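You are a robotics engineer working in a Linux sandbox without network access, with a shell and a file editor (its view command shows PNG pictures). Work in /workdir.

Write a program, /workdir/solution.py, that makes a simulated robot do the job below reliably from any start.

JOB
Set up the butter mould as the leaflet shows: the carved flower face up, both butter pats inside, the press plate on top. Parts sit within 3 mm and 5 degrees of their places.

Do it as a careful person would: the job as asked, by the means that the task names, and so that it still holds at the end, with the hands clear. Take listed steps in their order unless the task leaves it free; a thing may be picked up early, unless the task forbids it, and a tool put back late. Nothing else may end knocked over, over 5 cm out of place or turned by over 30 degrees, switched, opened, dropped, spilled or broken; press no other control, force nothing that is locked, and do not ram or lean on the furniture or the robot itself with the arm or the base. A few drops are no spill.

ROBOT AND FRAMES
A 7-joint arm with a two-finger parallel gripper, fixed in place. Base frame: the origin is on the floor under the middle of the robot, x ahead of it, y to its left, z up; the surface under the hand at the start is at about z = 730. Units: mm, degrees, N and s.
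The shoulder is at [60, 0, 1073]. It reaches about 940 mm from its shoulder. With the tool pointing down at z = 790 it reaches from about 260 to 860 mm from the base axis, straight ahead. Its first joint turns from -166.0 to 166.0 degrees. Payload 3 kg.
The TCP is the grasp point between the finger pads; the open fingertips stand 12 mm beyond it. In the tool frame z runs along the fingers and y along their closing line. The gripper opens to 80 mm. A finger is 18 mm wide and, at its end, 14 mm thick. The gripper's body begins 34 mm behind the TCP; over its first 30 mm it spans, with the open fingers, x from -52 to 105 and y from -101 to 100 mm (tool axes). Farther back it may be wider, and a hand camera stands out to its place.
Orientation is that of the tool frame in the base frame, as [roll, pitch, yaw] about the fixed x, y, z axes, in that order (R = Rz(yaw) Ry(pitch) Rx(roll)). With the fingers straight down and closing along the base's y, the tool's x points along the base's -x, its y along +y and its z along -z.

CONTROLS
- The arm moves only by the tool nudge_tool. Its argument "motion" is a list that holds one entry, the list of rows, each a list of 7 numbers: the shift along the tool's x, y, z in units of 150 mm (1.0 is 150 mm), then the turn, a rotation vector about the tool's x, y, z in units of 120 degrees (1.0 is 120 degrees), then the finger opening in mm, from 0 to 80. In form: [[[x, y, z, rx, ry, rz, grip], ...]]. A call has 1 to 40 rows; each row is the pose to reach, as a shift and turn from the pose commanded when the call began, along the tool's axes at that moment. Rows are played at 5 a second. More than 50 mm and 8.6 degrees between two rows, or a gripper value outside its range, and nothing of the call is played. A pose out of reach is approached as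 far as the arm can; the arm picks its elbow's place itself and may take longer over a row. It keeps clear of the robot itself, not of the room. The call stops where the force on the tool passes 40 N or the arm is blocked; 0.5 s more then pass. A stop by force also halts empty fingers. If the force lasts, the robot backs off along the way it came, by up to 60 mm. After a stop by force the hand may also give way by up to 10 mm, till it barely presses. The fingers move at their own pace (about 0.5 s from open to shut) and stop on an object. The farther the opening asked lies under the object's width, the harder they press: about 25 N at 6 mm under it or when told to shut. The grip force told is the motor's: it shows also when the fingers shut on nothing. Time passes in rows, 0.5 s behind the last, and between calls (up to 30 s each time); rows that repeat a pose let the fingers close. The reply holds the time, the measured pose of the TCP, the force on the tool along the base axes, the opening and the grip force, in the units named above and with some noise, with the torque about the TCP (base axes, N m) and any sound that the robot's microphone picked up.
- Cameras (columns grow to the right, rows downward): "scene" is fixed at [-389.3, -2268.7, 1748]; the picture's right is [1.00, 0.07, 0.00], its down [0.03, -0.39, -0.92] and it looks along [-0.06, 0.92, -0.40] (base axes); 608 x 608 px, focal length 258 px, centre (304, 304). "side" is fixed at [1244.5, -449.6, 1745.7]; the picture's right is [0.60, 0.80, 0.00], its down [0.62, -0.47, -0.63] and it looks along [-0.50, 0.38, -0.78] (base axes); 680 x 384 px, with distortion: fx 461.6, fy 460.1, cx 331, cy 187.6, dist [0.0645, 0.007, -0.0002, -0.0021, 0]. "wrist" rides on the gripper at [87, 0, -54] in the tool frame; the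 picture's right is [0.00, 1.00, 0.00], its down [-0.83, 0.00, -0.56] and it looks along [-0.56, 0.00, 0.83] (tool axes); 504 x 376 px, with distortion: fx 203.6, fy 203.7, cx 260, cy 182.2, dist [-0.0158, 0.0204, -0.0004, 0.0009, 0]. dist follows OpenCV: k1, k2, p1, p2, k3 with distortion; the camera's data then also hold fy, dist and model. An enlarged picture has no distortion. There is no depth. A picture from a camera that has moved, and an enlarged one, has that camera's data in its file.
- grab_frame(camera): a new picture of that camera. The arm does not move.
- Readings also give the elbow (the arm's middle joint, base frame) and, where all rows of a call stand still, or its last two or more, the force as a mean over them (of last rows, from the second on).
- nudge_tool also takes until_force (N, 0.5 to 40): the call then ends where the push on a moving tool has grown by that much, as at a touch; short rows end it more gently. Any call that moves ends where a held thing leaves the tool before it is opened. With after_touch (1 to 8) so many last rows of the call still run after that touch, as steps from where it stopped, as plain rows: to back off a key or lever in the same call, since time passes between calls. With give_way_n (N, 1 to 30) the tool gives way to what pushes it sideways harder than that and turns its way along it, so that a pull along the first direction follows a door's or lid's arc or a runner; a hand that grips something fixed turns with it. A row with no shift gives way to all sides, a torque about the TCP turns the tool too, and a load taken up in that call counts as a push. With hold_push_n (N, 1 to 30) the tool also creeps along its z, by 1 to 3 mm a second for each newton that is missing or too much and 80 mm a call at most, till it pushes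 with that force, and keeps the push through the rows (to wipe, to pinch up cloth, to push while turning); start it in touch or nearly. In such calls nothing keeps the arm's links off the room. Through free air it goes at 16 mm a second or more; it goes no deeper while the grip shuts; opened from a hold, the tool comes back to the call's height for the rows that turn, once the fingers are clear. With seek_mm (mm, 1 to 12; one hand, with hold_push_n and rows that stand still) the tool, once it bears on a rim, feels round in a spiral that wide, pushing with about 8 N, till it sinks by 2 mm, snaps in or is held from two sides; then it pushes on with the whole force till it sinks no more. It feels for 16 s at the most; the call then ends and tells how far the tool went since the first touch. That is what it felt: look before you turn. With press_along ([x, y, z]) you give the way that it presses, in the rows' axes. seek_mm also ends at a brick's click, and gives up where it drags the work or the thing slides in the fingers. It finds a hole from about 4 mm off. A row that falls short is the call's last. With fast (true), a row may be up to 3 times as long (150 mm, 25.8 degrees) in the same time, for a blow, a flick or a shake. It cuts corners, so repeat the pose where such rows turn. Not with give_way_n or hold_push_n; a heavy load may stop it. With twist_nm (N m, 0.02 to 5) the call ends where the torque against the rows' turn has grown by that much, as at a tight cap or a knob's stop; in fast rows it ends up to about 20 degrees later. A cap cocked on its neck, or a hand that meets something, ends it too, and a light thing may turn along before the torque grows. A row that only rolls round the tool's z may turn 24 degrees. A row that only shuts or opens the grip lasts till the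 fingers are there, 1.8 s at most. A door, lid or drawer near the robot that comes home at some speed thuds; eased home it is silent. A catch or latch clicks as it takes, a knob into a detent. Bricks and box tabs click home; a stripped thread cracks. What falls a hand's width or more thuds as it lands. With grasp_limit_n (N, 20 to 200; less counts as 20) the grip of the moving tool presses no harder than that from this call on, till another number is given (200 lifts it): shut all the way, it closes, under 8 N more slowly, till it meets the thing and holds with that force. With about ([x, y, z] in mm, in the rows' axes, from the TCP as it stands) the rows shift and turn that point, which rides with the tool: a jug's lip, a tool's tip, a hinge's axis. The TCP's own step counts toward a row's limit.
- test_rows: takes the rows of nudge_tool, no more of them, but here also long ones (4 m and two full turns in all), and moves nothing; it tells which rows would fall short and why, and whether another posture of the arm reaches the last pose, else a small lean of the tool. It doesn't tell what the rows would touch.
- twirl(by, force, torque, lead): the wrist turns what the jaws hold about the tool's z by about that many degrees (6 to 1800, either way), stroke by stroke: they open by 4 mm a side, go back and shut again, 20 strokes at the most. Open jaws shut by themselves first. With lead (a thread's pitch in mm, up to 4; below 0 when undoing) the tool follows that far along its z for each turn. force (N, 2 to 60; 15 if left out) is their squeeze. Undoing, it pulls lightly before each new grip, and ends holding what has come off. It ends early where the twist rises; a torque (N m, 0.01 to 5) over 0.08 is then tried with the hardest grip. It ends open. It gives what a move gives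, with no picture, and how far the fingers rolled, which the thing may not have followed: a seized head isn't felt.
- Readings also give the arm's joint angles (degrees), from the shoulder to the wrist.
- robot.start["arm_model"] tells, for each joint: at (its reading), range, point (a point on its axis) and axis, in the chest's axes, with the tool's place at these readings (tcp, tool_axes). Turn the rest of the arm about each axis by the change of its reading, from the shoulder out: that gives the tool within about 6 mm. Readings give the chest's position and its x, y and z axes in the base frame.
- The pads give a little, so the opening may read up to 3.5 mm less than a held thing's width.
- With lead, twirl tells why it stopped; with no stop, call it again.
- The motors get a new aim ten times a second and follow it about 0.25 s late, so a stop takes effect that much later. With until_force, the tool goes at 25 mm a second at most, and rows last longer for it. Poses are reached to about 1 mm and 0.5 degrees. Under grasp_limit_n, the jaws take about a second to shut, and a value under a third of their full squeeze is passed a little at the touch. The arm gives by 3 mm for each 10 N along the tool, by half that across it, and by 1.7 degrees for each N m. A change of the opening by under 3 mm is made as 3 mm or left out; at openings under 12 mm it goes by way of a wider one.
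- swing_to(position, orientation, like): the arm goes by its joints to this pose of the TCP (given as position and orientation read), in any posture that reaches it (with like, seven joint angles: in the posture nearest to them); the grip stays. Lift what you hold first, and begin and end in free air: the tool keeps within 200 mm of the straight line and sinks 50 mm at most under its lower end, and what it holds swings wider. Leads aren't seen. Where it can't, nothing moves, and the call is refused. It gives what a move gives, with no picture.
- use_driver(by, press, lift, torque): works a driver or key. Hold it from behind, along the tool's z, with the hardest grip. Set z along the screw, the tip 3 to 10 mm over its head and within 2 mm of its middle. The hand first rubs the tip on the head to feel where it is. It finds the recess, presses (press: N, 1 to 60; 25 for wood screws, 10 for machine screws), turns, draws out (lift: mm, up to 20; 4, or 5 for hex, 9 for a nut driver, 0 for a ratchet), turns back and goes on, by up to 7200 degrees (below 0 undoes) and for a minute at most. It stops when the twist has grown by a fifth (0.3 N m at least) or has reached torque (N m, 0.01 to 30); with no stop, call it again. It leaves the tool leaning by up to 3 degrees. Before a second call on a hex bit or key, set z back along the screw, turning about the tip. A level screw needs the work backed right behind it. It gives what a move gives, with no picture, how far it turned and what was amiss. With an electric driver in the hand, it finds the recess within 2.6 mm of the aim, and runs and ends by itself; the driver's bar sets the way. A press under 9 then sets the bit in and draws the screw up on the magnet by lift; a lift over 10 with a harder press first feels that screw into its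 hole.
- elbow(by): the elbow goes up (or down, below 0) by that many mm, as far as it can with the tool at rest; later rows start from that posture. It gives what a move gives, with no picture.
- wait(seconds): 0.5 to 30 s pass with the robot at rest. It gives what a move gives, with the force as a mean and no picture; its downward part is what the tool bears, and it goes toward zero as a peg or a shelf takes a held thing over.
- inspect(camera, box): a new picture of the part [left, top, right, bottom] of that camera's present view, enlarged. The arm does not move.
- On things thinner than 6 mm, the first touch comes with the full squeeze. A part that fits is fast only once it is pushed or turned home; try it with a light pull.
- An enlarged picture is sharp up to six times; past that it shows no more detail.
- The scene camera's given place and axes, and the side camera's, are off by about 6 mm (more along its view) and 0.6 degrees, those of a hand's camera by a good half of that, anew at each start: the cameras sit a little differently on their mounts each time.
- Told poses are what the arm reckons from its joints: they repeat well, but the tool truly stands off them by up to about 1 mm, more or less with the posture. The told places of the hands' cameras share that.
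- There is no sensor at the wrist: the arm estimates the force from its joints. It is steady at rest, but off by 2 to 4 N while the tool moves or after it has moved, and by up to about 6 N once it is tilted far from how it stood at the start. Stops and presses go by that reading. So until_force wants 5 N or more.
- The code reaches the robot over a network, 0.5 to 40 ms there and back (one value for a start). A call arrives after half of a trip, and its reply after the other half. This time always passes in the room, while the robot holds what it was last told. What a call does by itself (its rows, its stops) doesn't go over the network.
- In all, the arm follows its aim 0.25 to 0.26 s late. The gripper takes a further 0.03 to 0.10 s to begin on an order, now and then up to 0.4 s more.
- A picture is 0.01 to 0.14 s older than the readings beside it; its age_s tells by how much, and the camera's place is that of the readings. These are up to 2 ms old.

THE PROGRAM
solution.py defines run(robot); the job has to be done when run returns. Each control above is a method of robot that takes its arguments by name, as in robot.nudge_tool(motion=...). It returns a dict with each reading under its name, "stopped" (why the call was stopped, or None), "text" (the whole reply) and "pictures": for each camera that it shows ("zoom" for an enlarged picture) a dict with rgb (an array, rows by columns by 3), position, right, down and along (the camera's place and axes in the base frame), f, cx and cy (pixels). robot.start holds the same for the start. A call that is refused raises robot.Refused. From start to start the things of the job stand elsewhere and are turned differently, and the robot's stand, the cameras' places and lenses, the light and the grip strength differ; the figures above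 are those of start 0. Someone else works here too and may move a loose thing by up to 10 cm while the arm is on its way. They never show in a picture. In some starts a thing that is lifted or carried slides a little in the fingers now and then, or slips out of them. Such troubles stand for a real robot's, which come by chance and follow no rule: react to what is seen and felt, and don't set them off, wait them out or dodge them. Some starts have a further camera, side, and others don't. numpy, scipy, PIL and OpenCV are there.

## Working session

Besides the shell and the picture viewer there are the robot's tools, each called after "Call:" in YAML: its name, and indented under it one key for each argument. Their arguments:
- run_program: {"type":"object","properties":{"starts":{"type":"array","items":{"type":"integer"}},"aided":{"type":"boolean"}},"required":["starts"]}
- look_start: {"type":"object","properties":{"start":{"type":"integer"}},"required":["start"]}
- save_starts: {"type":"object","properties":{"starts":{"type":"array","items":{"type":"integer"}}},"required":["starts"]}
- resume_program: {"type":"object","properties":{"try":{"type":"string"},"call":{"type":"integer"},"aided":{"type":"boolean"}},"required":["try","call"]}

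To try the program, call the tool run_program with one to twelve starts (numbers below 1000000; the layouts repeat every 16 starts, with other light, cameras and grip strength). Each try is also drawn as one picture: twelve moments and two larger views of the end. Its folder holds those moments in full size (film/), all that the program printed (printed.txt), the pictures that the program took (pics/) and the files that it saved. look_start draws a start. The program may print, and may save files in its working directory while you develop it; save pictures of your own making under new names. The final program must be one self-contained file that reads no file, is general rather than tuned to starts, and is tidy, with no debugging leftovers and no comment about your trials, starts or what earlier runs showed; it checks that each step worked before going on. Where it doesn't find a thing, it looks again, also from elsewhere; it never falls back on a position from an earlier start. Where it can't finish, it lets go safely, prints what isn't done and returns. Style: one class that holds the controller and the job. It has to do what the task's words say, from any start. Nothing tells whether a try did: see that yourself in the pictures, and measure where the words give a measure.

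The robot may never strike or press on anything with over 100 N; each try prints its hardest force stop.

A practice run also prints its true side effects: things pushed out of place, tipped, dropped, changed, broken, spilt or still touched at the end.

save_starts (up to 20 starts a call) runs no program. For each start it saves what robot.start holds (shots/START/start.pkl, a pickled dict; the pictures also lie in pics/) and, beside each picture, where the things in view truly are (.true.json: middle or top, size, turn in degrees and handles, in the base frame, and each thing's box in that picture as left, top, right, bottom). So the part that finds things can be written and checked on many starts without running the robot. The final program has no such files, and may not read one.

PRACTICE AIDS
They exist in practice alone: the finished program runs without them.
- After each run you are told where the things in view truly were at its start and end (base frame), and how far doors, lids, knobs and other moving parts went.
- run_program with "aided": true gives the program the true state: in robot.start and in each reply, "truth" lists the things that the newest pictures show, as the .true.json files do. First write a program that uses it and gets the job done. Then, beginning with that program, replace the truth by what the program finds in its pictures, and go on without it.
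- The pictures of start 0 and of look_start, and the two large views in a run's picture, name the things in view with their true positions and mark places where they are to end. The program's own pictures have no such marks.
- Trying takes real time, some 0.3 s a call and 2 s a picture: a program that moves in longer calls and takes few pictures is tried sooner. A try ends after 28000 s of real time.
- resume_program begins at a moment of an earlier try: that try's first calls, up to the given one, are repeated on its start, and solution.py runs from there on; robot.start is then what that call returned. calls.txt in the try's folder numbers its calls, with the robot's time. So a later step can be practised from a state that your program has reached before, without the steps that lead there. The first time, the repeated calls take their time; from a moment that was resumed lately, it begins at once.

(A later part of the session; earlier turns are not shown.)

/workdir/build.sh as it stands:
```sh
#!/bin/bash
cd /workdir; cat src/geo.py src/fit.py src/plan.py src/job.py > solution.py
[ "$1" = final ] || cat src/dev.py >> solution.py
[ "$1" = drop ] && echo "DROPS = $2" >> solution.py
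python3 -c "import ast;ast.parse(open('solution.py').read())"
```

```bash
cd /workdir && sed -n 1,420p src/job.py
```

```text
# ---------------------------------------------------------------- the job

# The leaflet's steps, each with its seats in the mould's frame.
STEPS = {
    "flower": [shift(z=30)],
    "side": [shift(0, 34, 20) @ turn("z", 180), shift(0, -34, 20)],
    "end": [shift(59.5 * s, 0, 30) for s in BOTH],
    "clamp": [shift(84 * s, 0, 60) for s in BOTH],
    "pat": [shift(26.5 * s, 0, 44) for s in BOTH],
    "press": [shift(z=86)],
}
NAMES = {"flower": "flower plate", "side": "side board", "end": "end board", "clamp": "clamp",
         "pat": "butter pat", "press": "press plate"}
COVERED_BY = {"flower": "side", "side": "clamp", "end": "press", "pat": "press"}

# How far a part may seem to be from its seat, in mm and degrees. Slots hold all but the last two in place.
# Each further check of a part allows a little more, lest noise in the measuring undo what is good.
TOLERANCE = {**dict.fromkeys(STEPS, (3.2, 4.2)), "pat": (2.0, 3.6), "press": (1.9, 3.6)}
SLACK = (0.0, 0.2, 0.4, 0.6, 0.7)

# How each part finds its way in: the sway along and across the mould, then stations over the seat as (along,
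# across, height, tilt about x, tilt about y). A tilted part enters with one end, which then guides the other.
ENTRIES = {
    "flower": ((1.2, 1.2), [(0, 0, 9, 0, 0), (0, 0, 3, 0, 0)]),
    "side": ((0, 1.2), [(-3, -2.5, 21, 0, 3), (-3, 0, 17.5, 0, 3), (-3, 0, 11.5, 0, 3), (1.5, 0, 10, 0, 3),
                        (1.5, 0, 6.5, 0, 0), (0, 0, 5.5, 0, 0)]),
    "end": ((1.5, 0), [(0, -1.5, 73, -6, 0), (0, -1.5, 66, -6, 0), (0, 1.2, 65, -6, 0), (0, 1.2, 60, -2, 0),
                       (0, 0, 57, 0, 0)]),
    "clamp": ((1.5, 0), [(0, 1, 42, -5, 0), (0, 1, 24, -5, 0), (0, -1, 23, -5, 0), (0, -1, 18, 0, 0),
                         (0, 0, 15, 0, 0), (0, 0, 8, 0, 0)]),
    "pat": ((0, 0), [(0, 0, 57, 0, 0), (0, 0, 48, 0, 0)]),
    "press": ((1.5, 1.2), [(0, 0, 14, 0, 0), (0, 0, 4, 0, 0)]),
}
PAT_FALL = 26.0
RACK_SLOTS = {"side": [shift(-255, y, 2) for y in (27, 83)], "end": [shift(x, -75, 2) for x in (-262, -318)]}

# The middles of the zones that are looked at, in the work board's frame: along the board, and on the table before it.
CENTRE = (0, -35, 25)
ZONES = [(x, y, 25) for y in (-35, -240) for x in (0, -270, 270)]

# The views that the camera is calibrated with: the last joint's angle, the sight's slant and the tool's pitch.
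ALL_ROUND = ((0, 45, -20), (80, 50, -25), (70, 10, 15), (-90, 50, -25), (-90, 0, 25), (-175, 15, 0))

# A fit is beyond doubt if this share of its outline lies on edges.
PLAIN = 0.78

FIRM_SQUEEZE, SOFT_SQUEEZE = 8.0, 3.0
FIRM_PUSH, SOFT_PUSH = 8.0, 5.0
TOUCH, PATIENCE = 7.0, 20


def step_of(part):
    return list(STEPS).index(part.kind)


def way_in(kind, attempt):
    """A part's poses in its seat's frame from above the rim to just inside, with a sway that dies out.

    Later attempts sway wider and lead with the other end in turn.
    """
    sway, stations = (np.array(values, float) for values in ENTRIES[kind])
    if attempt % 2:
        stations *= (1, -1, 1, -1, 1) if stations[:, 3].any() else (-1, 1, 1, 1, -1)
    star = np.array([(0, 0), (1, 1), (0, 0), (-1, -1), (0, 0), (1, -1), (0, 0), (-1, 1)]) * min(1 + attempt / 4, 1.8)
    top, bottom = stations[[0, -1], 2]
    heights = np.arange(top, bottom, -0.25 if sway.any() else -5)
    steps = np.array([np.interp(-heights, -stations[:, 2], column) for column in stations.T]).T
    steps[:, :2] += np.resize(star, (len(heights), 2)) * sway * np.minimum((heights - bottom) / 2.5, 1)[:, None]
    return [*(from_step(np.r_[step, 0]) for step in steps), shift(z=bottom)]


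class ButterMould:
    """Holds what is known of the work place, moves the arm and does the job.

    A step that goes wrong raises RuntimeError; the job then takes stock and goes on from what it sees.
    """

    def __init__(self, robot):
        self.robot, start = robot, robot.start
        self.read(start)
        self.aim, self.opening = self.tool, 80.0
        picture = start["pictures"]["wrist"]
        self.optics = Record(f=picture["f"], centre=np.array([picture["cx"], picture["cy"]]),
                             size=np.array(picture["rgb"].shape[1::-1]))
        self.mount, self.mount_error = inverse(self.tool) @ camera_pose(picture), np.eye(4)
        self.lens = tuple(self.mount[:3, 3])
        self.shoulder = start["chest position"] + start["arm_model"]["point"][0] @ np.array(start["chest axes"])
        self.sole_tint = np.zeros(3, np.float32)
        self.board = self.leaflet = self.sole = self.held = self.grip = self.width = None
        self.parts, self.last_seen, self.earlier, self.failed_tools = [], {}, {}, []
        self.random = np.random.default_rng(0)

    # ------------------------------------------------------------ moving

    def read(self, reply):
        self.tool = pose(reply["position"], Rotation.from_euler("xyz", reply["orientation"], degrees=True).as_matrix())
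        self.gap, self.swivel = reply["finger_gap"], reply["joint angles"][2]

    def play(self, path, **limits):
        """Plays a short path in one call. Returns whether a touch ended it."""
        rows = [[*(to_step(inverse(self.aim) @ at) / ([150] * 3 + [120] * 3)).tolist(), float(self.opening)]
                for at in path]
        reply = self.robot.nudge_tool(motion=[rows + rows[-1:]], **limits)
        self.read(reply)
        distance, angle = apart(path[-1], self.tool)
        trust = 1 if reply["stopped"] or distance > 2.5 or angle > 1.5 else 0.3
        self.aim = path[-1] @ from_step(trust * to_step(inverse(path[-1]) @ self.tool))
        empty = self.gap < self.opening + 1 and reply["grasp_force"] < 2
        if self.held and (empty or "left the tool" in str(reply["stopped"])):
            part, self.held = self.held, None
            self.lose(part, "slipped out of the fingers")
        if reply["stopped"] and "until_force" not in limits:
            raise RuntimeError(f"the arm was stopped: {reply['stopped']}")
        if not reply["stopped"] and "hold_push_n" not in limits and (distance > 10 or angle > 4):
            raise RuntimeError("the arm fell short of a pose")
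        return bool(reply["stopped"])

    def move(self, *targets, stride=35.0, **limits):
        """Goes straight from pose to pose. Returns whether a touch ended the way."""
        path = []
        for start, end in zip([self.aim, *targets], targets):
            path += route(start, end, self.shoulder, stride)
        return any(self.play(path[at:at + 20], **limits) for at in range(0, len(path), 20))

    def feel(self, *targets, force=TOUCH):
        """Moves slowly until a touch. Returns whether there was one."""
        return self.move(*targets, stride=6, until_force=force)

    def land(self, goal):
        """Goes down to a pose at which a touch is due, and gently on a little past it."""
        if not self.feel(shift(z=min(5, self.aim[2, 3] - goal[2, 3])) @ goal):
            self.move(goal, shift(z=-4) @ goal, stride=1.5, until_force=TOUCH)

    def rise(self, height, stride=6):
        self.move(shift(z=height) @ self.aim, stride=stride)

    def set_opening(self, opening):
        self.opening = opening
        self.play([self.aim] * 4)

    def cross(self, target):
        """Goes over everything in the way to a pose, or to a safe height above it."""
        points = hand_points(round(max(self.gap, self.opening)), self.lens)
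        if self.held:
            points = np.vstack([points, carry(self.grip, self.held.shape.skin)])
        way = np.array([self.aim, *route(self.aim, target, self.shoulder, 12)])
        ground = widened(self.ground(self.held), 20)
        np.maximum(ground.heights, 54, out=ground.heights)
        safe = (way[:, 2, 3] - headroom(ground, way, points)).max() + (18 if self.held else 30)
        start, end = (shift(z=max(safe - at[2, 3], 0)) @ at for at in (self.aim, target))
        self.move(start, end, stride=25 if self.held else 40)
        if abs(self.swivel) > 20:
            self.read(self.robot.elbow(by=150))

    def travel(self, target):
        """Goes over everything in the way, and slowly down to a pose."""
        self.cross(target)
        if self.aim[2, 3] > target[2, 3] + 1.5 and self.feel(target):
            raise RuntimeError("something was in the way")

    # ------------------------------------------------------------ what is known

    def bodies(self, *left_out):
        """Everything known to stand on the table."""
        known = [self.board, self.leaflet, self.sole, *self.parts]
        return [body for body in known if body and not any(body is other for other in left_out)]

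    def ground(self, *left_out):
        return height_map(self.board.pose, self.bodies(*left_out))

    def seated(self, *kinds):
        return [part for part in self.parts if part.seat is not None and part.kind in kinds]

    def loose(self, *kinds):
        return [part for part in self.parts if part.seat is None and part.kind in kinds]

    def open_seats(self, kind):
        return [seat for seat in range(len(STEPS[kind])) if all(part.seat != seat for part in self.seated(kind))]

    def on_mould(self, part):
        points = carry(inverse(self.sole.pose) @ part.pose, part.shape.skin)
        return inside(points, box(-105, 105, -58, 58, 20, 300)[None]).any()

    def lacking(self):
        return [kind for kind, seats in STEPS.items() if sum(part.kind == kind for part in self.parts) < len(seats)]

    def forget(self, part):
        self.parts = [other for other in self.parts if other is not part]
        self.last_seen[part.kind] = part.pose

    def lose(self, part, how):
        self.forget(part)
        raise RuntimeError(f"the {NAMES[part.kind]} {how}")

    def seat_pose(self, part, seat):
        """A seat's pose, turned the way that is nearest to how a part lies."""
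        quarters = own_turns(part.kind, NEARLY_SAME["pat"] if part.kind == "pat" else [])
        places = [self.sole.pose @ STEPS[part.kind][seat] @ half @ quarter
                  for half, quarter in product(alike(part.kind), quarters)]
        return min(places, key=lambda place: apart(place, part.pose)[1])

    def misfit(self, part, seat):
        """How far a part is from a seat, in mm and degrees. Height counts less: views from above tell it poorly."""
        place = self.seat_pose(part, seat)
        way = middle_of(part) - carry(place, part.shape.middle)
        return np.array([np.linalg.norm(way * (1, 1, 0.6)), apart(place, part.pose)[1]])

    def note_seat(self, part):
        """Counts a part as seated if it lies within the tolerance of a seat that is open to it."""
        slack, part.seat = SLACK[min(part.checks, len(SLACK) - 1)], None
        for seat in self.open_seats(part.kind):
            if (self.misfit(part, seat) - slack <= TOLERANCE[part.kind]).all():
                part.seat, part.pose = seat, self.seat_pose(part, seat)

    # ------------------------------------------------------------ seeing

    def view_of(self, picture):
        """A wrist picture made ready for fitting."""
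        rgb, told = picture["rgb"].astype(np.float32), camera_pose(picture)
        red, green, blue = np.log(cv2.GaussianBlur(rgb, (0, 0), 1.2) + 4).transpose(2, 0, 1)
        hand = hand_boxes(self.gap, self.lens)[:-1] + [[-1.0], [1.0]]
        return Record(told=told, camera=told @ self.mount_error, f=picture["f"],
                      centre=np.array([picture["cx"], picture["cy"]]) - 0.5, image=cv2.GaussianBlur(rgb, (0, 0), 0.9),
                      tints=np.dstack([red + blue - 2 * green, blue - red, green]) - self.sole_tint,
                      hand=Record(pose=self.tool, shape=Record(boxes=hand, bounds=bounds_of(hand))))

    def look(self, *bodies, points=()):
        """A view from where the hand is, enlarged to hold just the given bodies and points."""
        points, size = [*points, *(corner for body in bodies for corner in corners_of(body))], self.optics.size
        middle, half = size / 2, size / 2
        if points:
            self.optics.camera = self.tool @ self.mount @ self.mount_error
            pixels = np.clip(project(self.optics, points), 0, size)
            half = size / 2 * np.clip(((np.ptp(pixels, axis=0) + 40) / size).max(), 0.25, 1)
            middle = np.clip((pixels.min(0) + pixels.max(0)) / 2, half, size - half)
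        frame = np.rint(np.r_[middle - half, middle + half]).astype(int).tolist()
        return self.view_of(self.robot.inspect(camera="wrist", box=frame)["pictures"]["zoom"])

    def face(self, point, roll, distance, slant, pitch=0):
        """Brings the camera to look at a point, from a side given by the last joint's angle."""
        yaw = turn("z", heading(point - self.shoulder) - roll)
        sight = carry(yaw @ turn("y", -slant), -UP)
        tool = pose(point - distance * sight) @ yaw @ pose(rotation=DOWN) @ turn("y", pitch) @ inverse(pose(self.lens))
        ground, points = widened(self.ground(), 25), hand_points(80, self.lens)
        np.maximum(ground.heights, 80, out=ground.heights)
        for _ in range(60):
            stretch = posture(tool, self.shoulder).stretch
            if not 260 < stretch < FULL_STRETCH - 25:
                tool = pose(np.sign(400 - stretch) * 10 * unit((tool[:3, 3] - self.shoulder) * [1, 1, 0])) @ tool
            elif headroom(ground, tool, points) < 30:
                tool = shift(z=10) @ tool
        self.opening = 80.0
        self.cross(tool)
        self.move(tool)

    def find_mould(self):
        """Finds the work board and the sole, and with the sole the camera's true place on the hand."""
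        for bearing in (None, 0, 45, -45, 0):
            if bearing is None:
                view = self.view_of(self.robot.start["pictures"]["wrist"])
            else:
                lookout = turn("z", bearing) @ pose((400, 0, TABLE_HEIGHT + 380), DOWN)
                self.move(shift(z=lookout[2, 3] - self.aim[2, 3]) @ self.aim, lookout)
                view = self.look()
            board, match = find_work_board(view)
            if match < 0.08:
                continue
            self.board = Record(shape=WORK_BOARD, pose=board)
            self.leaflet = Record(shape=LEAFLET_ZONE, pose=board @ LEAFLET_PLACE)
            self.face(board[:3, 3], 0, 400, 25)
            views = [self.look()]
            board = find_work_board(views[0])[0]
            sole = fit(views, SOLE, board @ shift(y=-10), (15, 15, 3, 0.5, 0.5, 3), [])
            if sole.support < 0.6:
                sole = find_shifted(views, SOLE, board, [])
            if sole.support < 0.6:
                continue
            for roll, slant, pitch in ALL_ROUND:
                self.face(carry(sole.pose, 30 * UP), roll, 260, slant, pitch)
                views.append(self.look(sole))
            result = calibrate(views[1:], sole.pose)
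            if result:
                self.mount_error, sole.pose = result
                for view in views:
                    view.camera = view.told @ self.mount_error
                board = shift(z=sole.pose[2, 3] - board[2, 3]) @ board
                self.sole, self.board = sole, fit(views, WORK_BOARD, board, (8, 8, 0.05, 0.01, 0.01, 2), [sole])
                self.sole_tint = np.median(np.vstack(upward_tints(views, sole, [])), axis=0)
                return views
        raise RuntimeError("the mould's sole was not found")

    def find_leaflet(self, views):
        """Narrows the room kept for the leaflet to where it stands, if the views show that."""
        guesses = [self.board.pose @ shift(x) for x in range(-80, 121, 40)]
        fits = [fit(views, LEAFLET, guess @ LEAFLET_PLACE, (15, 8, 0.5, 0.3, 0.3, 2), self.bodies(self.leaflet),
                    guess @ pose(LEAFLET_PLACE[:3, 3])) for guess in guesses]
        found = max(fits, key=lambda found: found.support)
        if found.support > 0.75 and found.points > 100:
            self.leaflet = found

    def see_mould(self, views, far=False):
        """Follows the sole, and all that sits on it, to where the views show it. Returns whether they do."""
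        mould, back = [self.sole, *self.seated(*STEPS)], inverse(self.sole.pose)
        shape = joined([body.shape for body in mould], [back @ body.pose for body in mould])
        others = self.bodies(*mould)
        flat = self.board.pose @ from_step(to_step(inverse(self.board.pose) @ self.sole.pose) * [1, 1, 0, 0, 0, 1])
        for spread in ((1, 1, 0.5, 0.1, 0.1, 0.4), (6, 6, 0.5, 0.1, 0.1, 3)):
            found = fit(views, shape, flat, spread, others, flat)
            if found.support > 0.7:
                break
        if far and found.support < 0.65:
            found = find_shifted(views, shape, flat, others)
        if found.support < 0.6:
            return False
        for body in mould:
            body.pose = found.pose @ back @ body.pose
        for view in views if len(views) > 1 else []:
            seen = fit([view], shape, found.pose, (1, 1, 1, 0.2, 0.2, 0.2), others)
            if seen.support > 0.7:
                view.camera = found.pose @ inverse(seen.pose) @ view.camera
        return True

    def level(self, part, views):
        """Lays a part's pose flat on what it stands on, if the views agree with that."""
        flat = levelled(part.pose, middle_of(part))
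        foot, middle = corners_of(Record(shape=part.shape, pose=flat))[:, 2].min(), middle_of(part)
        if part.racked:
            lack = (self.board.pose @ RACK_SLOTS[part.kind][0])[2, 3] - foot
        else:
            lack = middle[2] - headroom(self.ground(part), np.eye(4), middle[None]) - foot
        if apart(flat, part.pose)[1] < 4.5 and -4 < lack < 7:
            spread = (2, 2, 0.3, 0.2, 0.2, 2) if part.racked else (2, 2, 0.03, 0.03, 0.03, 2)
            found = fit(views, part.shape, shift(z=lack) @ flat, spread, self.bodies(part), pose(middle))
            if found.support > part.support - (0.25 if lack > 0 else 0.1):
                part.pose = found.pose

    def confirm(self, part, views, spread):
        """Fits a known part anew. Returns whether it is still there, or None if the views don't show it."""
        others = self.bodies(part)
        found = fit_part(part.kind, views, part.pose, spread, others)
        if found.points < 20:
            return None
        plain = found.support > PLAIN and found.points > 60
        if found.support < 0.6 or not plain and colour_match(part.kind, views, found, others) < 0.25:
            return False
        if part.kind == "flower" and not carving_agrees(views, found, others):
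            return False
        part.pose, part.support = found.pose, found.support
        return True

    def find_racked(self, kind, views):
        """A board of a kind that stands in a slot of its rack and is not yet known; None if there is none."""
        slots = [self.board.pose @ slot for slot in RACK_SLOTS.get(kind, [])]
        slots = [slot for slot in slots if all(apart(slot, part.pose)[0] > 20 for part in self.parts)]
        return identify(kind, views, slots, (5, 5, 1, 1.5, 1.5, 2), self.bodies())

    def find_loose(self, kind, views, fallen):
        """The best fit of one more part of a kind, upright or if asked also fallen; None if there is none."""
        bodies, groups = self.bodies(), []
        for view in views:
            add_depth(view, bodies)
        if kind not in RACK_SLOTS:
            maps = [evidence(kind, view, None) for view in views]
            groups += silhouettes(SHAPES[kind], views, maps, self.board.pose, False, self.random)
        if fallen:
            maps = [evidence(kind, view, view.earlier) for view in views]
            groups += silhouettes(SHAPES[kind], views, maps, self.board.pose, True, self.random)
            groups.append([self.sole.pose @ STEPS[kind][seat] for seat in self.open_seats(kind)])
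            if kind in self.last_seen:
                groups.append([self.last_seen[kind]])
        finds = [identify(kind, views, guesses, (6, 6, 5, 5, 5, 6), bodies) for guesses in groups]
        for found in [found for found in finds if found and found.support < PLAIN]:
            along = np.eye(3)[np.ptp(found.shape.bounds, axis=0).argmax()]
            guesses = [found.pose @ pose(share * along * np.ptp(found.shape.bounds, axis=0))
                       for share in np.linspace(-0.45, 0.45, 19)]
            finds.append(identify(kind, views, guesses, (6, 6, 3, 2, 2, 2), bodies))
        return max(filter(None, finds), key=lambda found: found.score, default=None)

    def discover(self, scans, fallen=True, least_support=0.0):
        """Looks in the views of some zones for the parts that are lacking, if asked also for fallen ones."""
        views = [*chain(*scans.values())]
        for kind in ("side", "end", "pat", "clamp", "flower", "press"):
            while kind in self.lacking():
                racked = self.find_racked(kind, views)
                found = racked or self.find_loose(kind, views, fallen)
                if not found or found.support < least_support:
                    break
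                if kind == "end" and abs(found.pose[2, 1]) > abs(found.pose[2, 2]):
                    found.pose = quarter_turned(found)
                vars(found).update(kind=kind, racked=found is racked, seat=None, aside=False, checks=0)
                self.parts.append(found)
                self.level(found, views)
                self.note_seat(found)

    def scan(self, zone):
        """Wide views of a zone from three sides. In the centre, an enlarged view of the mould follows each."""
        views, square = [], carry(self.board.pose, zone + lattice((-200, 200), (-200, 200), [0]))
        for roll in (70, -15, -110):
            self.face(square.mean(0), roll, 340, 20)
            views.append(self.look(points=square))
            if zone == CENTRE:
                views.append(self.look(self.sole, *filter(self.on_mould, self.parts)))
        for view, earlier in zip_longest(views, self.earlier.get(zone, [])):
            view.earlier = earlier
        return views

    def remember(self, scans):
        """Keeps the views of some zones to tell later what has changed there, provided that all they show is known."""
        if not self.lacking():
            for view in chain(*scans.values()):
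                add_depth(view, self.bodies())
                view.earlier = None
            self.earlier.update(scans)

    def scan_mould(self):
        """Scans the centre and follows the mould to where it stands. A part that is lacking may lie over it."""
        for _ in range(2):
            views = self.scan(CENTRE)
```

```bash
cd /workdir && sed -n 420,840p src/job.py
```

```text
            views = self.scan(CENTRE)
            if self.see_mould(views[1::2]):
                return views
            self.see_mould(views[::2], far=True)
        if not self.lacking():
            raise RuntimeError("the mould was not found")
        return views

    def first_survey(self):
        """Finds the mould, the parts and the leaflet."""
        views = self.find_mould()
        scans = {zone: self.scan(zone) for zone in ZONES[:3]}
        self.discover(scans, fallen=False)
        self.find_leaflet([*views, *chain(*scans.values())])
        self.remember(scans)

    def survey(self, near):
        """Takes stock anew: at the mould, and then zone by zone, from a point outwards, until no part is lacking.

        A doubtful find counts only if no zone shows a better one.
        """
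        scans = {CENTRE: self.scan_mould()}
        near = carry(inverse(self.board.pose), near)
        zones = sorted(ZONES, key=lambda zone: np.linalg.norm(near - zone) - zone[1])
        for zone in zones:
            scans[zone] = scans.get(zone) or self.scan(zone)
            self.check_loose(carry(self.board.pose, zone), scans[zone])
            self.discover(scans, least_support=PLAIN)
            if zone == zones[0] and not self.check_built(scans[CENTRE][1::2]):
                self.discover(scans, least_support=PLAIN)
            if not self.lacking():
                break
        self.discover(scans)
        self.remember(scans)

    def check_loose(self, middle, views):
        """Measures the loose parts round a point anew, and forgets those that are no longer there."""
        for part in self.loose(*STEPS):
            if np.linalg.norm(middle_of(part) - middle) < 260 and not self.on_mould(part):
                there = self.confirm(part, views, (3, 3, 2, 2, 2, 3))
                if there:
                    self.level(part, views)
                elif there is False:
                    self.forget(part)

    def check_built(self, views):
        """Checks each part on the mould that others don't cover. Returns whether all of them are still there."""
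        built, count = sorted(filter(self.on_mould, self.parts), key=step_of, reverse=True), len(self.parts)
        for part in built:
            if part.seat is None or all(other.kind != COVERED_BY.get(part.kind) for other in built):
                self.check_part(part, views)
        return len(self.parts) == count

    def check_mould(self):
        """Looks the mould over from three sides."""
        views = self.scan_mould()
        self.check_built(views[1::2])
        self.remember({CENTRE: views})

    def check_part(self, part, views):
        """Measures a part that was put in its seat, and notes whether it sits there."""
        place, others = part.pose, self.bodies(part)
        there = self.confirm(part, views, (2, 2, 1.5, 2, 2, 2))
        if there is False or there and part.support < 0.75:
            found = identify(part.kind, views, [place], (6, 6, 6, 7, 7, 6), others)
            if found and (not there or found.support > max(part.support + 0.05, 0.82)):
                part.pose, part.support = found.pose, found.support
            elif not there:
                self.forget(part)
        self.note_seat(part)
        part.checks += 1

    def see_grip(self, view):
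        """Measures how the held part lies in the hand."""
        part, others = self.held, self.bodies(self.held)
        shape, spreads = part.shape, np.array([(1.2, 0.6, 1.2, 0.4, 1.2, 0.4), (6, 0.6, 6, 0.4, 10, 0.4)])
        if part.kind == "press":
            spreads[:, [3, 5]] = 1.5
        if part.kind == "pat":
            spreads[0] = 4, 0.6, 4, 0.03, 0.03, 0.4
            give = np.abs(self.grip[1, :3]) * (self.width - self.gap - 0.3) / 2
            shape = make_shape(shape.bounds + [give, -give], bevel=shape.bevel)
        fits = [fit([view], shape, self.tool @ self.grip, spread, others, self.tool) for spread in spreads]
        found = fits[1] if fits[1].support > fits[0].support + 0.05 else fits[0]
        if found.support < 0.5:
            raise RuntimeError(f"the {NAMES[part.kind]} could not be made out in the hand")
        part.pose, self.grip = found.pose, inverse(self.tool) @ found.pose

    def true_seat(self, kind, seat, view):
        """A seat's pose, fitted to the side boards where a view shows them."""
        nominal = self.sole.pose @ STEPS[kind][seat]
        if kind in ("flower", "side"):
            return nominal
        along = [STEPS[kind][seat][0, 3]] if kind in ("end", "clamp") else [-59.5, 59.5]
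        meant, seen = [], []
        for board in self.seated("side"):
            others = self.bodies(board)
            found = fit([view], board.shape, board.pose, (0.7, 0.7, 0.3, 0.5, 0.1, 0.3), others)
            if found.support < 0.6:
                found = fit([view], board.shape, board.pose, (0.7, 0.5, 0.3, 1.3, 0.1, 0.3), others, board.pose)
            if found.points > 60 and found.support < 0.45:
                raise RuntimeError("a side board is out of place")
            points = [(x * STEPS["side"][board.seat][0, 0], 0, 76) for x in along]
            meant += list(carry(board.pose, points))
            seen += list(carry(found.pose, points))
        meant, seen = (np.array(points)[:, :2] @ [1, 1j] for points in (meant, seen))
        angle = np.angle(np.vdot(meant - meant.mean(), seen - seen.mean()), deg=True)
        return (shift(seen.mean().real, seen.mean().imag) @ turn("z", angle)
                @ shift(-meant.mean().real, -meant.mean().imag) @ nominal)

    def see_work(self, seat):
        """Measures the held part and its seat in one picture. Returns the seat's pose; None if the mould has gone."""
        self.held.pose = self.tool @ self.grip
        view = self.look(self.held, self.sole)
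        self.see_grip(view)
        return self.true_seat(self.held.kind, seat, view) if self.see_mould([view]) else None

    def seek_mould(self):
        """Looks for the mould from higher up, with a part in the hand."""
        views = []
        self.rise(80, stride=15)
        for back in (0, 90):
            self.cross(pose(-back * unit((self.aim[:3, 3] - self.shoulder) * [1, 1, 0])) @ self.aim)
            self.held.pose = self.tool @ self.grip
            views.append(self.look())
        if not self.see_mould(views, far=True):
            raise RuntimeError("the mould is no longer where it was")

    # ------------------------------------------------------------ taking and putting down

    def plan(self, part, targets):
        return plan_transfer(part, targets, self.ground(part), self.shoulder, self.lens, self.failed_tools)

    def look_closely(self, part, tool):
        """Measures a part from above a pose of the tool."""
        self.opening = 80.0
        self.travel(shift(z=corners_of(part)[:, 2].max() + 55 - tool[2, 3]) @ tool)
        views = [self.look(part)]
        if not self.confirm(part, views, (4, 4, 2, 3, 3, 3)):
            self.lose(part, "is no longer where it was")
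        if part.kind == "end" and not grain_agrees(views[0], part, self.bodies(part)):
            part.pose = quarter_turned(part)
        if part.kind == "pat" and not self.on_mould(part):
            found = best_fit(part.kind, views, [part.pose], (1.5, 1.5, 1, 1, 1, 1), self.bodies(part))
            part.pose = found.pose if found else part.pose
        self.level(part, views)

    def pick(self, part, plan, targets):
        """Looks at a part from close by, takes it and lifts it. Returns the plan as carried out, if one is left."""
        name = NAMES[part.kind]
        for _ in range(3):
            self.look_closely(part, plan.tool)
            earlier, plan = plan, self.plan(part, targets)
            if not plan:
                return None
            if (apart(earlier.tool, plan.tool) < (25, 20)).all():
                break
        away = way_out(plan.tool[:3, 1])
        above = pose((corners_of(part)[:, 2].max() + 30 - plan.tool[2, 3]) * away) @ plan.tool
        if apart(earlier.tool, plan.tool)[1] > 20:
            self.cross(above)
        self.set_opening(plan.opening)
        self.failed_tools.append(plan.tool)
        if self.feel(above, plan.tool) and apart(self.tool, plan.tool)[0] > 2.5:
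            raise RuntimeError(f"the hand met something on its way to the {name}")
        self.set_opening(plan.width - (SOFT_SQUEEZE if part.kind == "pat" else FIRM_SQUEEZE))
        if not -4 < self.gap - plan.width < 3:
            self.set_opening(plan.opening)
            raise RuntimeError(f"the fingers missed the {name}")
        self.failed_tools.pop()
        self.grip = from_step(to_step(inverse(self.tool) @ plan.tool) * [1, 0, 1, 0, 1, 0]) @ inverse(plan.grip)
        self.held, self.width, part.racked, part.aside = part, plan.width, False, False
        self.move(pose(18 * away) @ self.aim, stride=4)
        return plan

    def let_go(self, opening):
        """Opens the fingers, draws them out from under the part if need be, and lifts the hand."""
        part, self.held = self.held, None
        part.pose = self.tool @ self.grip
        self.set_opening(opening)
        retreat = np.array([self.aim @ shift(z=-back) for back in range(0, 61, 5)])
        free = headroom(height_map(self.board.pose, [part]), retreat, hand_points(opening, self.lens)) > -3
        if not free[0]:
            self.move(retreat[min(free.argmax() + 1, 12) if free.any() else -1], stride=6)
        self.rise(max(corners_of(part)[:, 2].max() + 20 - self.aim[2, 3], 2))
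        self.opening = 80.0
        self.rise(45, stride=15)

    def set_down(self, target, release):
        """Stands the held part on a free spot and checks that it stays there."""
        part = self.held
        self.travel(shift(z=25) @ target @ inverse(self.grip))
        part.pose = self.tool @ self.grip
        self.see_grip(self.look(part))
        if not self.feel(shift(z=15) @ target @ inverse(self.grip)):
            self.land(target @ inverse(self.grip))
        self.let_go(release)
        part.aside = True
        views = [self.look(part)]
        if not self.confirm(part, views, (4, 4, 3, 3, 3, 4)):
            self.lose(part, "did not stay where it was put")
        self.level(part, views)

    def carry_aside(self, part, stances):
        """Takes a part to a free spot in one of some stances. Returns whether there was a way."""
        targets = handy_places(part, stances, self.ground(part), self.shoulder, self.lens)
        plan = self.plan(part, targets)
        plan = plan and self.pick(part, plan, targets)
        if plan:
            self.set_down(plan.target, plan.release)
        return plan is not None

    def slide(self, part, target=None):
        """Slides a low part with the fingertips, to a target or into the open. Returns whether there was a way."""
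        for looked in (False, True):
            plan = plan_slide(part, self.ground(part), self.shoulder, self.lens, target)
            if not plan:
                return False
            if not looked:
                self.look_closely(part, plan.way[0])
        self.set_opening(plan.opening)
        if self.feel(*(shift(z=height) @ plan.way[0] for height in (25, 2.5))):
            raise RuntimeError(f"the hand met something on its way to the {NAMES[part.kind]}")
        for stretch in ([plan.way[0]] * 6, *np.array_split(plan.way, len(plan.way) // 20 + 1)):
            self.play(shift(z=self.aim[2, 3] - plan.way[0][2, 3]) @ stretch, press_along=(-self.aim[2, :3]).tolist(),
                      hold_push_n=SOFT_PUSH if part.kind == "pat" else FIRM_PUSH)
            if not -6 < plan.way[0][2, 3] - self.tool[2, 3] < plan.sinking + 6:
                break
        self.rise(20 + plan.sinking)
        self.opening = 80.0
        self.rise(50, stride=15)
        views = [self.look(*(Record(shape=part.shape, pose=place) for place in plan.places))]
        found = identify(part.kind, views, plan.places, (8, 8, 1, 1, 1, 6), self.bodies(part))
        if not found:
            self.lose(part, "was not seen after sliding it")
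        part.pose, part.support = found.pose, found.support
        self.level(part, views)
        return True

    def make_way(self, part):
        """Brings a part that can't go straight to its seat one step nearer to that."""
        choices = [] if part.aside and upright(part) else [[np.eye(4)]]
        if len(next_stances(part)) > 1:
            choices.append(next_stances(part))
        if not upright(part) and not part.aside:
            choices.append([stance_of(part)])
        if any(self.carry_aside(part, stances) for stances in choices) or self.slide(part):
            return
        for other in sorted(self.loose(*STEPS), key=lambda other: distance_between(part, other)):
            if 0 < distance_between(part, other) < 170 and not other.racked and not other.aside:
                if self.carry_aside(other, [stance_of(other)]) or self.slide(other):
                    return
        self.lose(part, "can't be taken as it lies")

    def free_hand(self):
        """Puts down what is held, or opens the fingers a little, and lifts the hand."""
        part = self.held
        if not part:
            self.set_opening(min(self.gap + 8, 80))
            self.rise(max(TABLE_HEIGHT + 170 - self.aim[2, 3], 5), stride=10)
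            return
        part.pose = self.tool @ self.grip
        ground = self.ground(part)
        places = spare_places(part, [stance_of(part)], ground, self.shoulder)
        plan = best_placing(part.shape, inverse(self.grip)[None], 0, self.width, places, with_margins(ground),
                            self.shoulder, self.lens)
        if np.isfinite(plan.cost):
            self.set_down(plan.target, plan.release)
        else:
            self.feel(shift(z=TABLE_HEIGHT - self.aim[2, 3]) @ self.aim)
            self.let_go(min(self.width + 8, 80))

    # ------------------------------------------------------------ building

    def seat_targets(self, kind, seat):
        lift = shift(z=PAT_FALL if kind == "pat" else 0)
        return [lift @ self.sole.pose @ STEPS[kind][seat] @ turned for turned in alike(kind)]

    def choose(self, kind):
        """The next part of a kind, its seat and the plan to take it there, such that the other is served well too."""
        loose, seats = self.loose(kind), self.open_seats(kind)
        if not loose:
            raise RuntimeError(f"no {NAMES[kind]} was found")
        plans = {(index, seat): self.plan(part, self.seat_targets(kind, seat)) if upright(part) else None
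                 for (index, part), seat in product(enumerate(loose), seats)}
        costs = {pair: plan.cost if plan else 100 for pair, plan in plans.items()}
        pairs = min((list(enumerate(order)) for order in permutations(seats, len(loose))),
                    key=lambda pairs: sum(costs[pair] for pair in pairs))
        index, seat = min(pairs, key=lambda pair: (not self.on_mould(loose[pair[0]]), costs[pair]))
        return loose[index], seat, plans[index, seat]

    def insert(self, plan, seat):
        """Works the held part into its seat and lowers it; backs out and tries anew where it catches."""
        part, kind = self.held, self.held.kind
        turned = min(alike(kind), key=lambda turned: apart(self.sole.pose @ STEPS[kind][seat] @ turned, plan.target)[1])
        place = None
        for attempt in range(6):
            way = [at @ turned for at in way_in(kind, attempt)]
            above = shift(z=max(32 - ENTRIES[kind][1][0][2], 15)) @ way[0]
            if place is None:
                self.cross(self.sole.pose @ STEPS[kind][seat] @ above @ inverse(self.grip))
                place = self.see_work(seat)
            if place is None:
                self.seek_mould()
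                continue
            for at in (above, way[0]):
                if place is not None and not self.feel(place @ at @ inverse(self.grip)):
                    place = self.see_work(seat)
            if place is not None and not self.feel(*(place @ at @ inverse(self.grip) for at in way), force=2 * TOUCH):
                place = self.see_work(seat)
                entered = place is not None and (apart(place @ way[-1], part.pose) < 2.8).all()
                if entered and self.lower(place @ turned, seat, plan.release):
                    return
            depth = (self.sole.pose @ STEPS[kind][seat] @ above - self.aim @ self.grip)[2, 3]
            self.rise(max(depth, 3), stride=4)
        raise RuntimeError(f"the {NAMES[kind]} would not go in")

    def guide_down(self, goal, seat):
        """Takes an end board down its grooves in stages, each time away from a side board that it makes lean.

        Returns the tool's goal, so corrected.
        """
        for height in (52, 32, 14):
            if self.feel(shift(z=height) @ goal):
                break
            place, middle = self.see_work(seat), self.sole.pose @ STEPS["end"][seat]
            if place is not None:
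                lean = 2 * (inverse(middle) @ place)[1, 3] / SHAPES["side"].bounds[1, 2]
                goal = pose(-lean * (height + 18) * middle[:3, 1]) @ goal
        return goal

    def lower(self, place, seat, release):
        """Lowers the held part to a place, a pat as far as the fingers can follow. Returns whether it got there."""
        if self.held.kind == "pat":
            tool = levelled(place, place[:3, 3]) @ inverse(self.grip)
            ground = widened(self.ground(self.held), 1)
            goal = shift(z=1.5 - headroom(ground, tool, hand_points(release, self.lens))) @ tool
            self.feel(goal)
        else:
            way = (place - self.aim @ self.grip)[:3, 3]
            goal = pose(way if self.held.kind == "press" else way * UP) @ self.aim
            self.land(self.guide_down(goal, seat) if self.held.kind == "end" else goal)
        return self.tool[2, 3] - goal[2, 3] < 2.5

    def check_placed(self, part, seat):
        """Looks whether a part sits in its seat."""
        part.pose = self.seat_pose(part, seat)
        self.check_mould()
        if part.seat is None:
            raise RuntimeError(f"the {NAMES[part.kind]} does not sit in its place")

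    def advance(self, kind):
        """Puts one more part of a kind in its place, or makes way for that."""
        for part, seat in product(self.loose(kind), self.open_seats(kind)):
            place = self.seat_pose(part, seat)
            sunk = kind == "pat" and abs(middle_of(part)[2] - carry(place, part.shape.middle)[2]) < 2.5
            if sunk and upright(part) and self.misfit(part, seat)[0] < 29 and self.slide(part, place):
                return self.check_placed(part, seat)
        for part in sorted(filter(self.on_mould, self.parts), key=step_of, reverse=True):
            if part.kind != kind and (part.seat is None or (kind, part.kind) == ("side", "end")):
                part.seat = None
                self.make_way(part)
                return self.check_mould()
        part, seat, plan = self.choose(kind)
        plan = plan and self.pick(part, plan, self.seat_targets(kind, seat))
        if not plan:
            return self.make_way(part)
        self.insert(plan, seat)
        self.let_go(plan.release)
        return self.check_placed(part, seat)

    def undone(self):
        return [kind for kind in STEPS if self.open_seats(kind)]

    def build(self, near):
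        """Takes stock and does the steps that are left."""
        if not self.sole:
            self.first_survey()
        if self.lacking() or near is not None:
            self.survey(self.tool[:3, 3] if near is None else near)
        for _ in range(30):
            if not self.undone():
                return
            self.advance(self.undone()[0])
        raise RuntimeError("the work makes no headway")

    def work(self):
        """Does the job, going on after setbacks, and leaves the hand empty and clear."""
        near = None
        for _ in range(PATIENCE):
            try:
                if self.held or self.aim[2, 3] < TABLE_HEIGHT + 165:
                    self.free_hand()
                self.build(near)
                break
            except (RuntimeError, self.robot.Refused) as setback:
                print(f"Setback: {setback}.")
                near = self.tool[:3, 3]
        self.withdraw()
        if self.undone():
            print("Not done:", ", ".join(NAMES[kind] for kind in self.undone()))
        else:
            print("The butter mould is set up.")

    def withdraw(self):
        for _ in range(3):
            try:
                self.free_hand()
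                if not self.held:
                    return
            except (RuntimeError, self.robot.Refused) as setback:
                print(f"Setback: {setback}.")


def run(robot):
    ButterMould(robot).work()
```

```bash
cd /workdir && cp -r src old/src_032 && ./build.sh && awk 'length>120' solution.py | wc -l && cat src/dev.py | sed -n 1,129p && cat tmp/brief.sh
```

```text
20


# ================================================================ development logging
import pickle, time, traceback
np.set_printoptions(precision=2, suppress=True, linewidth=220)
_log = open("log.txt", "w")
_rec = dict(views=[], fits=[])
def LOG(*a):
    print(*a, file=_log, flush=True)
_names = {id(v): k for k, v in SHAPES.items()}
_names.update({id(SOLE): "sole", id(LEAFLET): "leaflet", id(LEAFLET_ZONE): "zone", id(WORK_BOARD): "board"})
_fit = fit
_job = None
def rel(T):
    return to_step(inverse(_job.sole.pose) @ T) if _job.sole else to_step(T)
def fit(views, shape, expected, spread, bodies, frame=None):
    r = _fit(views, shape, expected, spread, bodies, frame)
    ids = [v.id for v in views]
    name = _names.get(id(shape), "mould")
    _rec["fits"].append(dict(views=ids, name=name, pose=r.pose.copy(), expected=expected.copy(), support=r.support, spread=spread,
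                             shape=dict(vars(shape)) if name == "mould" and len(_rec["fits"]) < 3000 else None,
                             frame=frame, bodies=[(_names.get(id(b.shape)), b.pose.copy()) for b in bodies]))
    LOG(f"      fit#{len(_rec['fits'])-1}", name, "v", ids if len(ids) < 5 else f"{ids[0]}..{ids[-1]}", *([] if name == "mould" else [rel(r.pose)]), "d", to_step(inverse(expected) @ r.pose), f"s={r.support:.2f} e={r.error:.2f} n={r.points}")
    return r
def _wrap(name, show):
    f = getattr(ButterMould, name)
    def g(self, *a, **k):
        if name not in ("plan", "misfit", "see_work"):
            LOG(f"> {name}", *[x if isinstance(x, (str, int, float)) else getattr(x, "kind", "") for x in a], f"t={self.time:.0f} call={_calls[0]} cpu={time.process_time() - _t0:.0f}")
        try:
            r = f(self, *a, **k)
        except Exception as e:
            LOG(f"! {name}: {e!r}")
            raise
        t = show and show(self, a, r)
        if t: LOG(f"< {name}", t)
        return r
    setattr(ButterMould, name, g)
def _plan(p):
    return "none" if not p else f"cost={p.cost:.2f} grip={to_step(p.grip @ pose(rotation=DOWN))} w={p.width} open={p.opening} rel={p.release} target={rel(p.target)}"
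for _n, _s in dict(find_mould=lambda s, a, r: f"{to_step(s.sole.pose)} E={to_step(s.mount_error)} tint={s.sole_tint} board={rel(s.board.pose)}",
                   survey=lambda s, a, r: "".join(f"\n   {p.kind} {rel(p.pose)} seat={p.seat} racked={p.racked}" for p in s.parts),
                   first_survey=lambda s, a, r: "".join(f"\n   {p.kind} {rel(p.pose)} seat={p.seat} racked={p.racked}" for p in s.parts),
                   find_loose=lambda s, a, r: f"{a[0]} " + (f"{rel(r.pose)} mid {middle_of(r)} s={r.support:.2f} c={r.colour:.2f} e={r.error:.2f} n={r.points}" if r else "None"),
                   plan=lambda s, a, r: _plan(r), pick=lambda s, a, r: f"gap={s.gap} at {to_step(a[0].pose)}", insert=lambda s, a, r: f"held at {rel(s.tool @ s.grip)}",
                   see_work=lambda s, a, r: f"seat {None if r is None else rel(r)} grip {to_step(inverse(s.grip) @ pose(rotation=DOWN))}",
                   lower=lambda s, a, r: f"{r} {rel(s.tool @ s.grip)}", misfit=lambda s, a, r: f"{a[0].kind} {r}" if r[0] < 15 else "",
                   let_go=None, advance=None, build=None, make_way=None, carry_aside=lambda s, a, r: f"{r}", slide=lambda s, a, r: f"{r} {rel(a[0].pose)}",
                   set_down=None, free_hand=None, check_mould=None, seek_mould=None, check_placed=None).items():
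    _wrap(_n, _s)
_read = ButterMould.read
def read(self, reply):
    _read(self, reply); self.time = reply["time"]; self.reply = reply
ButterMould.read = read
_play = ButterMould.play
def play(self, path, **limits):
    try:
        return _play(self, path, **limits)
    finally:
        r = self.reply; p = posture(self.tool, self.shoulder)
        LOG("    play", len(path), *[k[0] for k in limits], rel(self.tool)[:3], "err", to_step(inverse(path[-1]) @ self.tool)[:3], f"gap={self.gap} g={r['grasp_force']} F={r['contact_force']} str={p.stretch:.0f} J={[round(j) for j in r['joint angles']]}", (r["stopped"] or "")[:60],
            *[l[:100] for l in r["text"].split("\n") if any(w in l for w in ("sound", "heard", "thud", "reach", "microphone"))])
ButterMould.play = play
_view_of = ButterMould.view_of
def view_of(self, picture):
    v = _view_of(self, picture); v.id = len(_rec["views"])
    d = dict(picture); d["rgb"] = cv2.imencode(".png", d["rgb"])[1]
    _rec["views"].append(dict(d, tool=self.tool, gap=self.gap, joints=self.reply["joint angles"]))
    return v
ButterMould.view_of = view_of
_calls = [0]
def _counted(robot):
    def count(f):
        def g(**k):
            _calls[0] += 1
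            return f(**k)
        return g
    return Record(start=robot.start, Refused=robot.Refused, **{n: count(getattr(robot, n)) for n in ("nudge_tool", "inspect", "elbow", "wait")})
_build = ButterMould.build
def build(self, near):
    _rec.setdefault("states", {})[_calls[0]] = pickle.dumps({k: v for k, v in vars(self).items() if k not in ("robot", "reply", "earlier")})
    _rec.setdefault("earlier", {})[_calls[0]] = {z: [(v.id, v.camera, v.bodies) for v in vs] for z, vs in self.earlier.items()}
    return _build(self, near)
ButterMould.build = build
_remember = ButterMould.remember
def remember(self, scans):
    _remember(self, scans)
    for v in chain(*scans.values()):
        v.bodies = [(_names.get(id(b.shape)), b.pose.copy()) for b in self.bodies()]
ButterMould.remember = remember
_find_loose = ButterMould.find_loose
def find_loose(self, kind, views, fallen):
    if fallen:
        _rec.setdefault("searches", []).append(dict(kind=kind, call=_calls[0], state=pickle.dumps({k: v for k, v in vars(self).items() if k not in ("robot", "reply", "earlier")}),
            views=[(v.id, v.camera, v.earlier and (v.earlier.id, v.earlier.camera, v.earlier.bodies)) for v in views]))
    return _find_loose(self, kind, views, fallen)
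ButterMould.find_loose = find_loose
_t0 = time.process_time()
def run(robot):
    global _job, PATIENCE
    PATIENCE = 16
    _job = ButterMould(_counted(robot))
    try:
        _job.work()
    except Exception as e:
        LOG(traceback.format_exc()); print("CRASHED", repr(e))
    _rec.update(E=_job.mount_error, tint=_job.sole_tint, sole=_job.sole and _job.sole.pose, mount=_job.mount, board=_job.board and _job.board.pose)
    pickle.dump(_rec, open("rec.pkl", "wb"))
    print("views", len(_rec["views"]), f"cpu {time.process_time() - _t0:.0f}")
# forced drops, for practising the recovery
DROPS, FAR = {}, 0.3
_cross = ButterMould.cross
def cross(self, target):
    if not self.held or self.held.kind not in DROPS or _dropped.get(self.held.kind):
        return _cross(self, target)
    rng = np.random.default_rng(int(abs(self.shoulder.sum() * 1e3 + self.robot.start["pictures"]["wrist"]["f"] * 1e3 + self.sole.pose[0, 3] * 100)) + len(_dropped))
    _dropped[self.held.kind] = True
    if rng.random() > DROPS[self.held.kind]:
        return _cross(self, target)
    way = route(self.aim, target, self.shoulder, 12)
    share = rng.uniform(0.25, 0.9) if rng.random() < FAR else rng.uniform(0, 0.25)
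    mid = way[int(share * len(way))]
    _cross(self, shift(z=max(target[2, 3] - mid[2, 3], 0)) @ mid)
    self.move(self.aim @ turn("x", rng.uniform(-15, 15)) @ turn("y", rng.uniform(-8, 8)))
    part, self.held = self.held, None
    self.set_opening(80.0)
    self.lose(part, "was dropped for practice")
_dropped = {}
ButterMould.cross = cross
#!/bin/bash
grep -v "^    play\|^      fit" /workdir/runs/$1/log.txt | cut -c1-${2:-170} | grep -v "^> find_loose\|^> discover\|^< plan\|^> let_go\|^> lower\|^> insert\|^> pick\|^< insert\|^! advance\|^! build"
```

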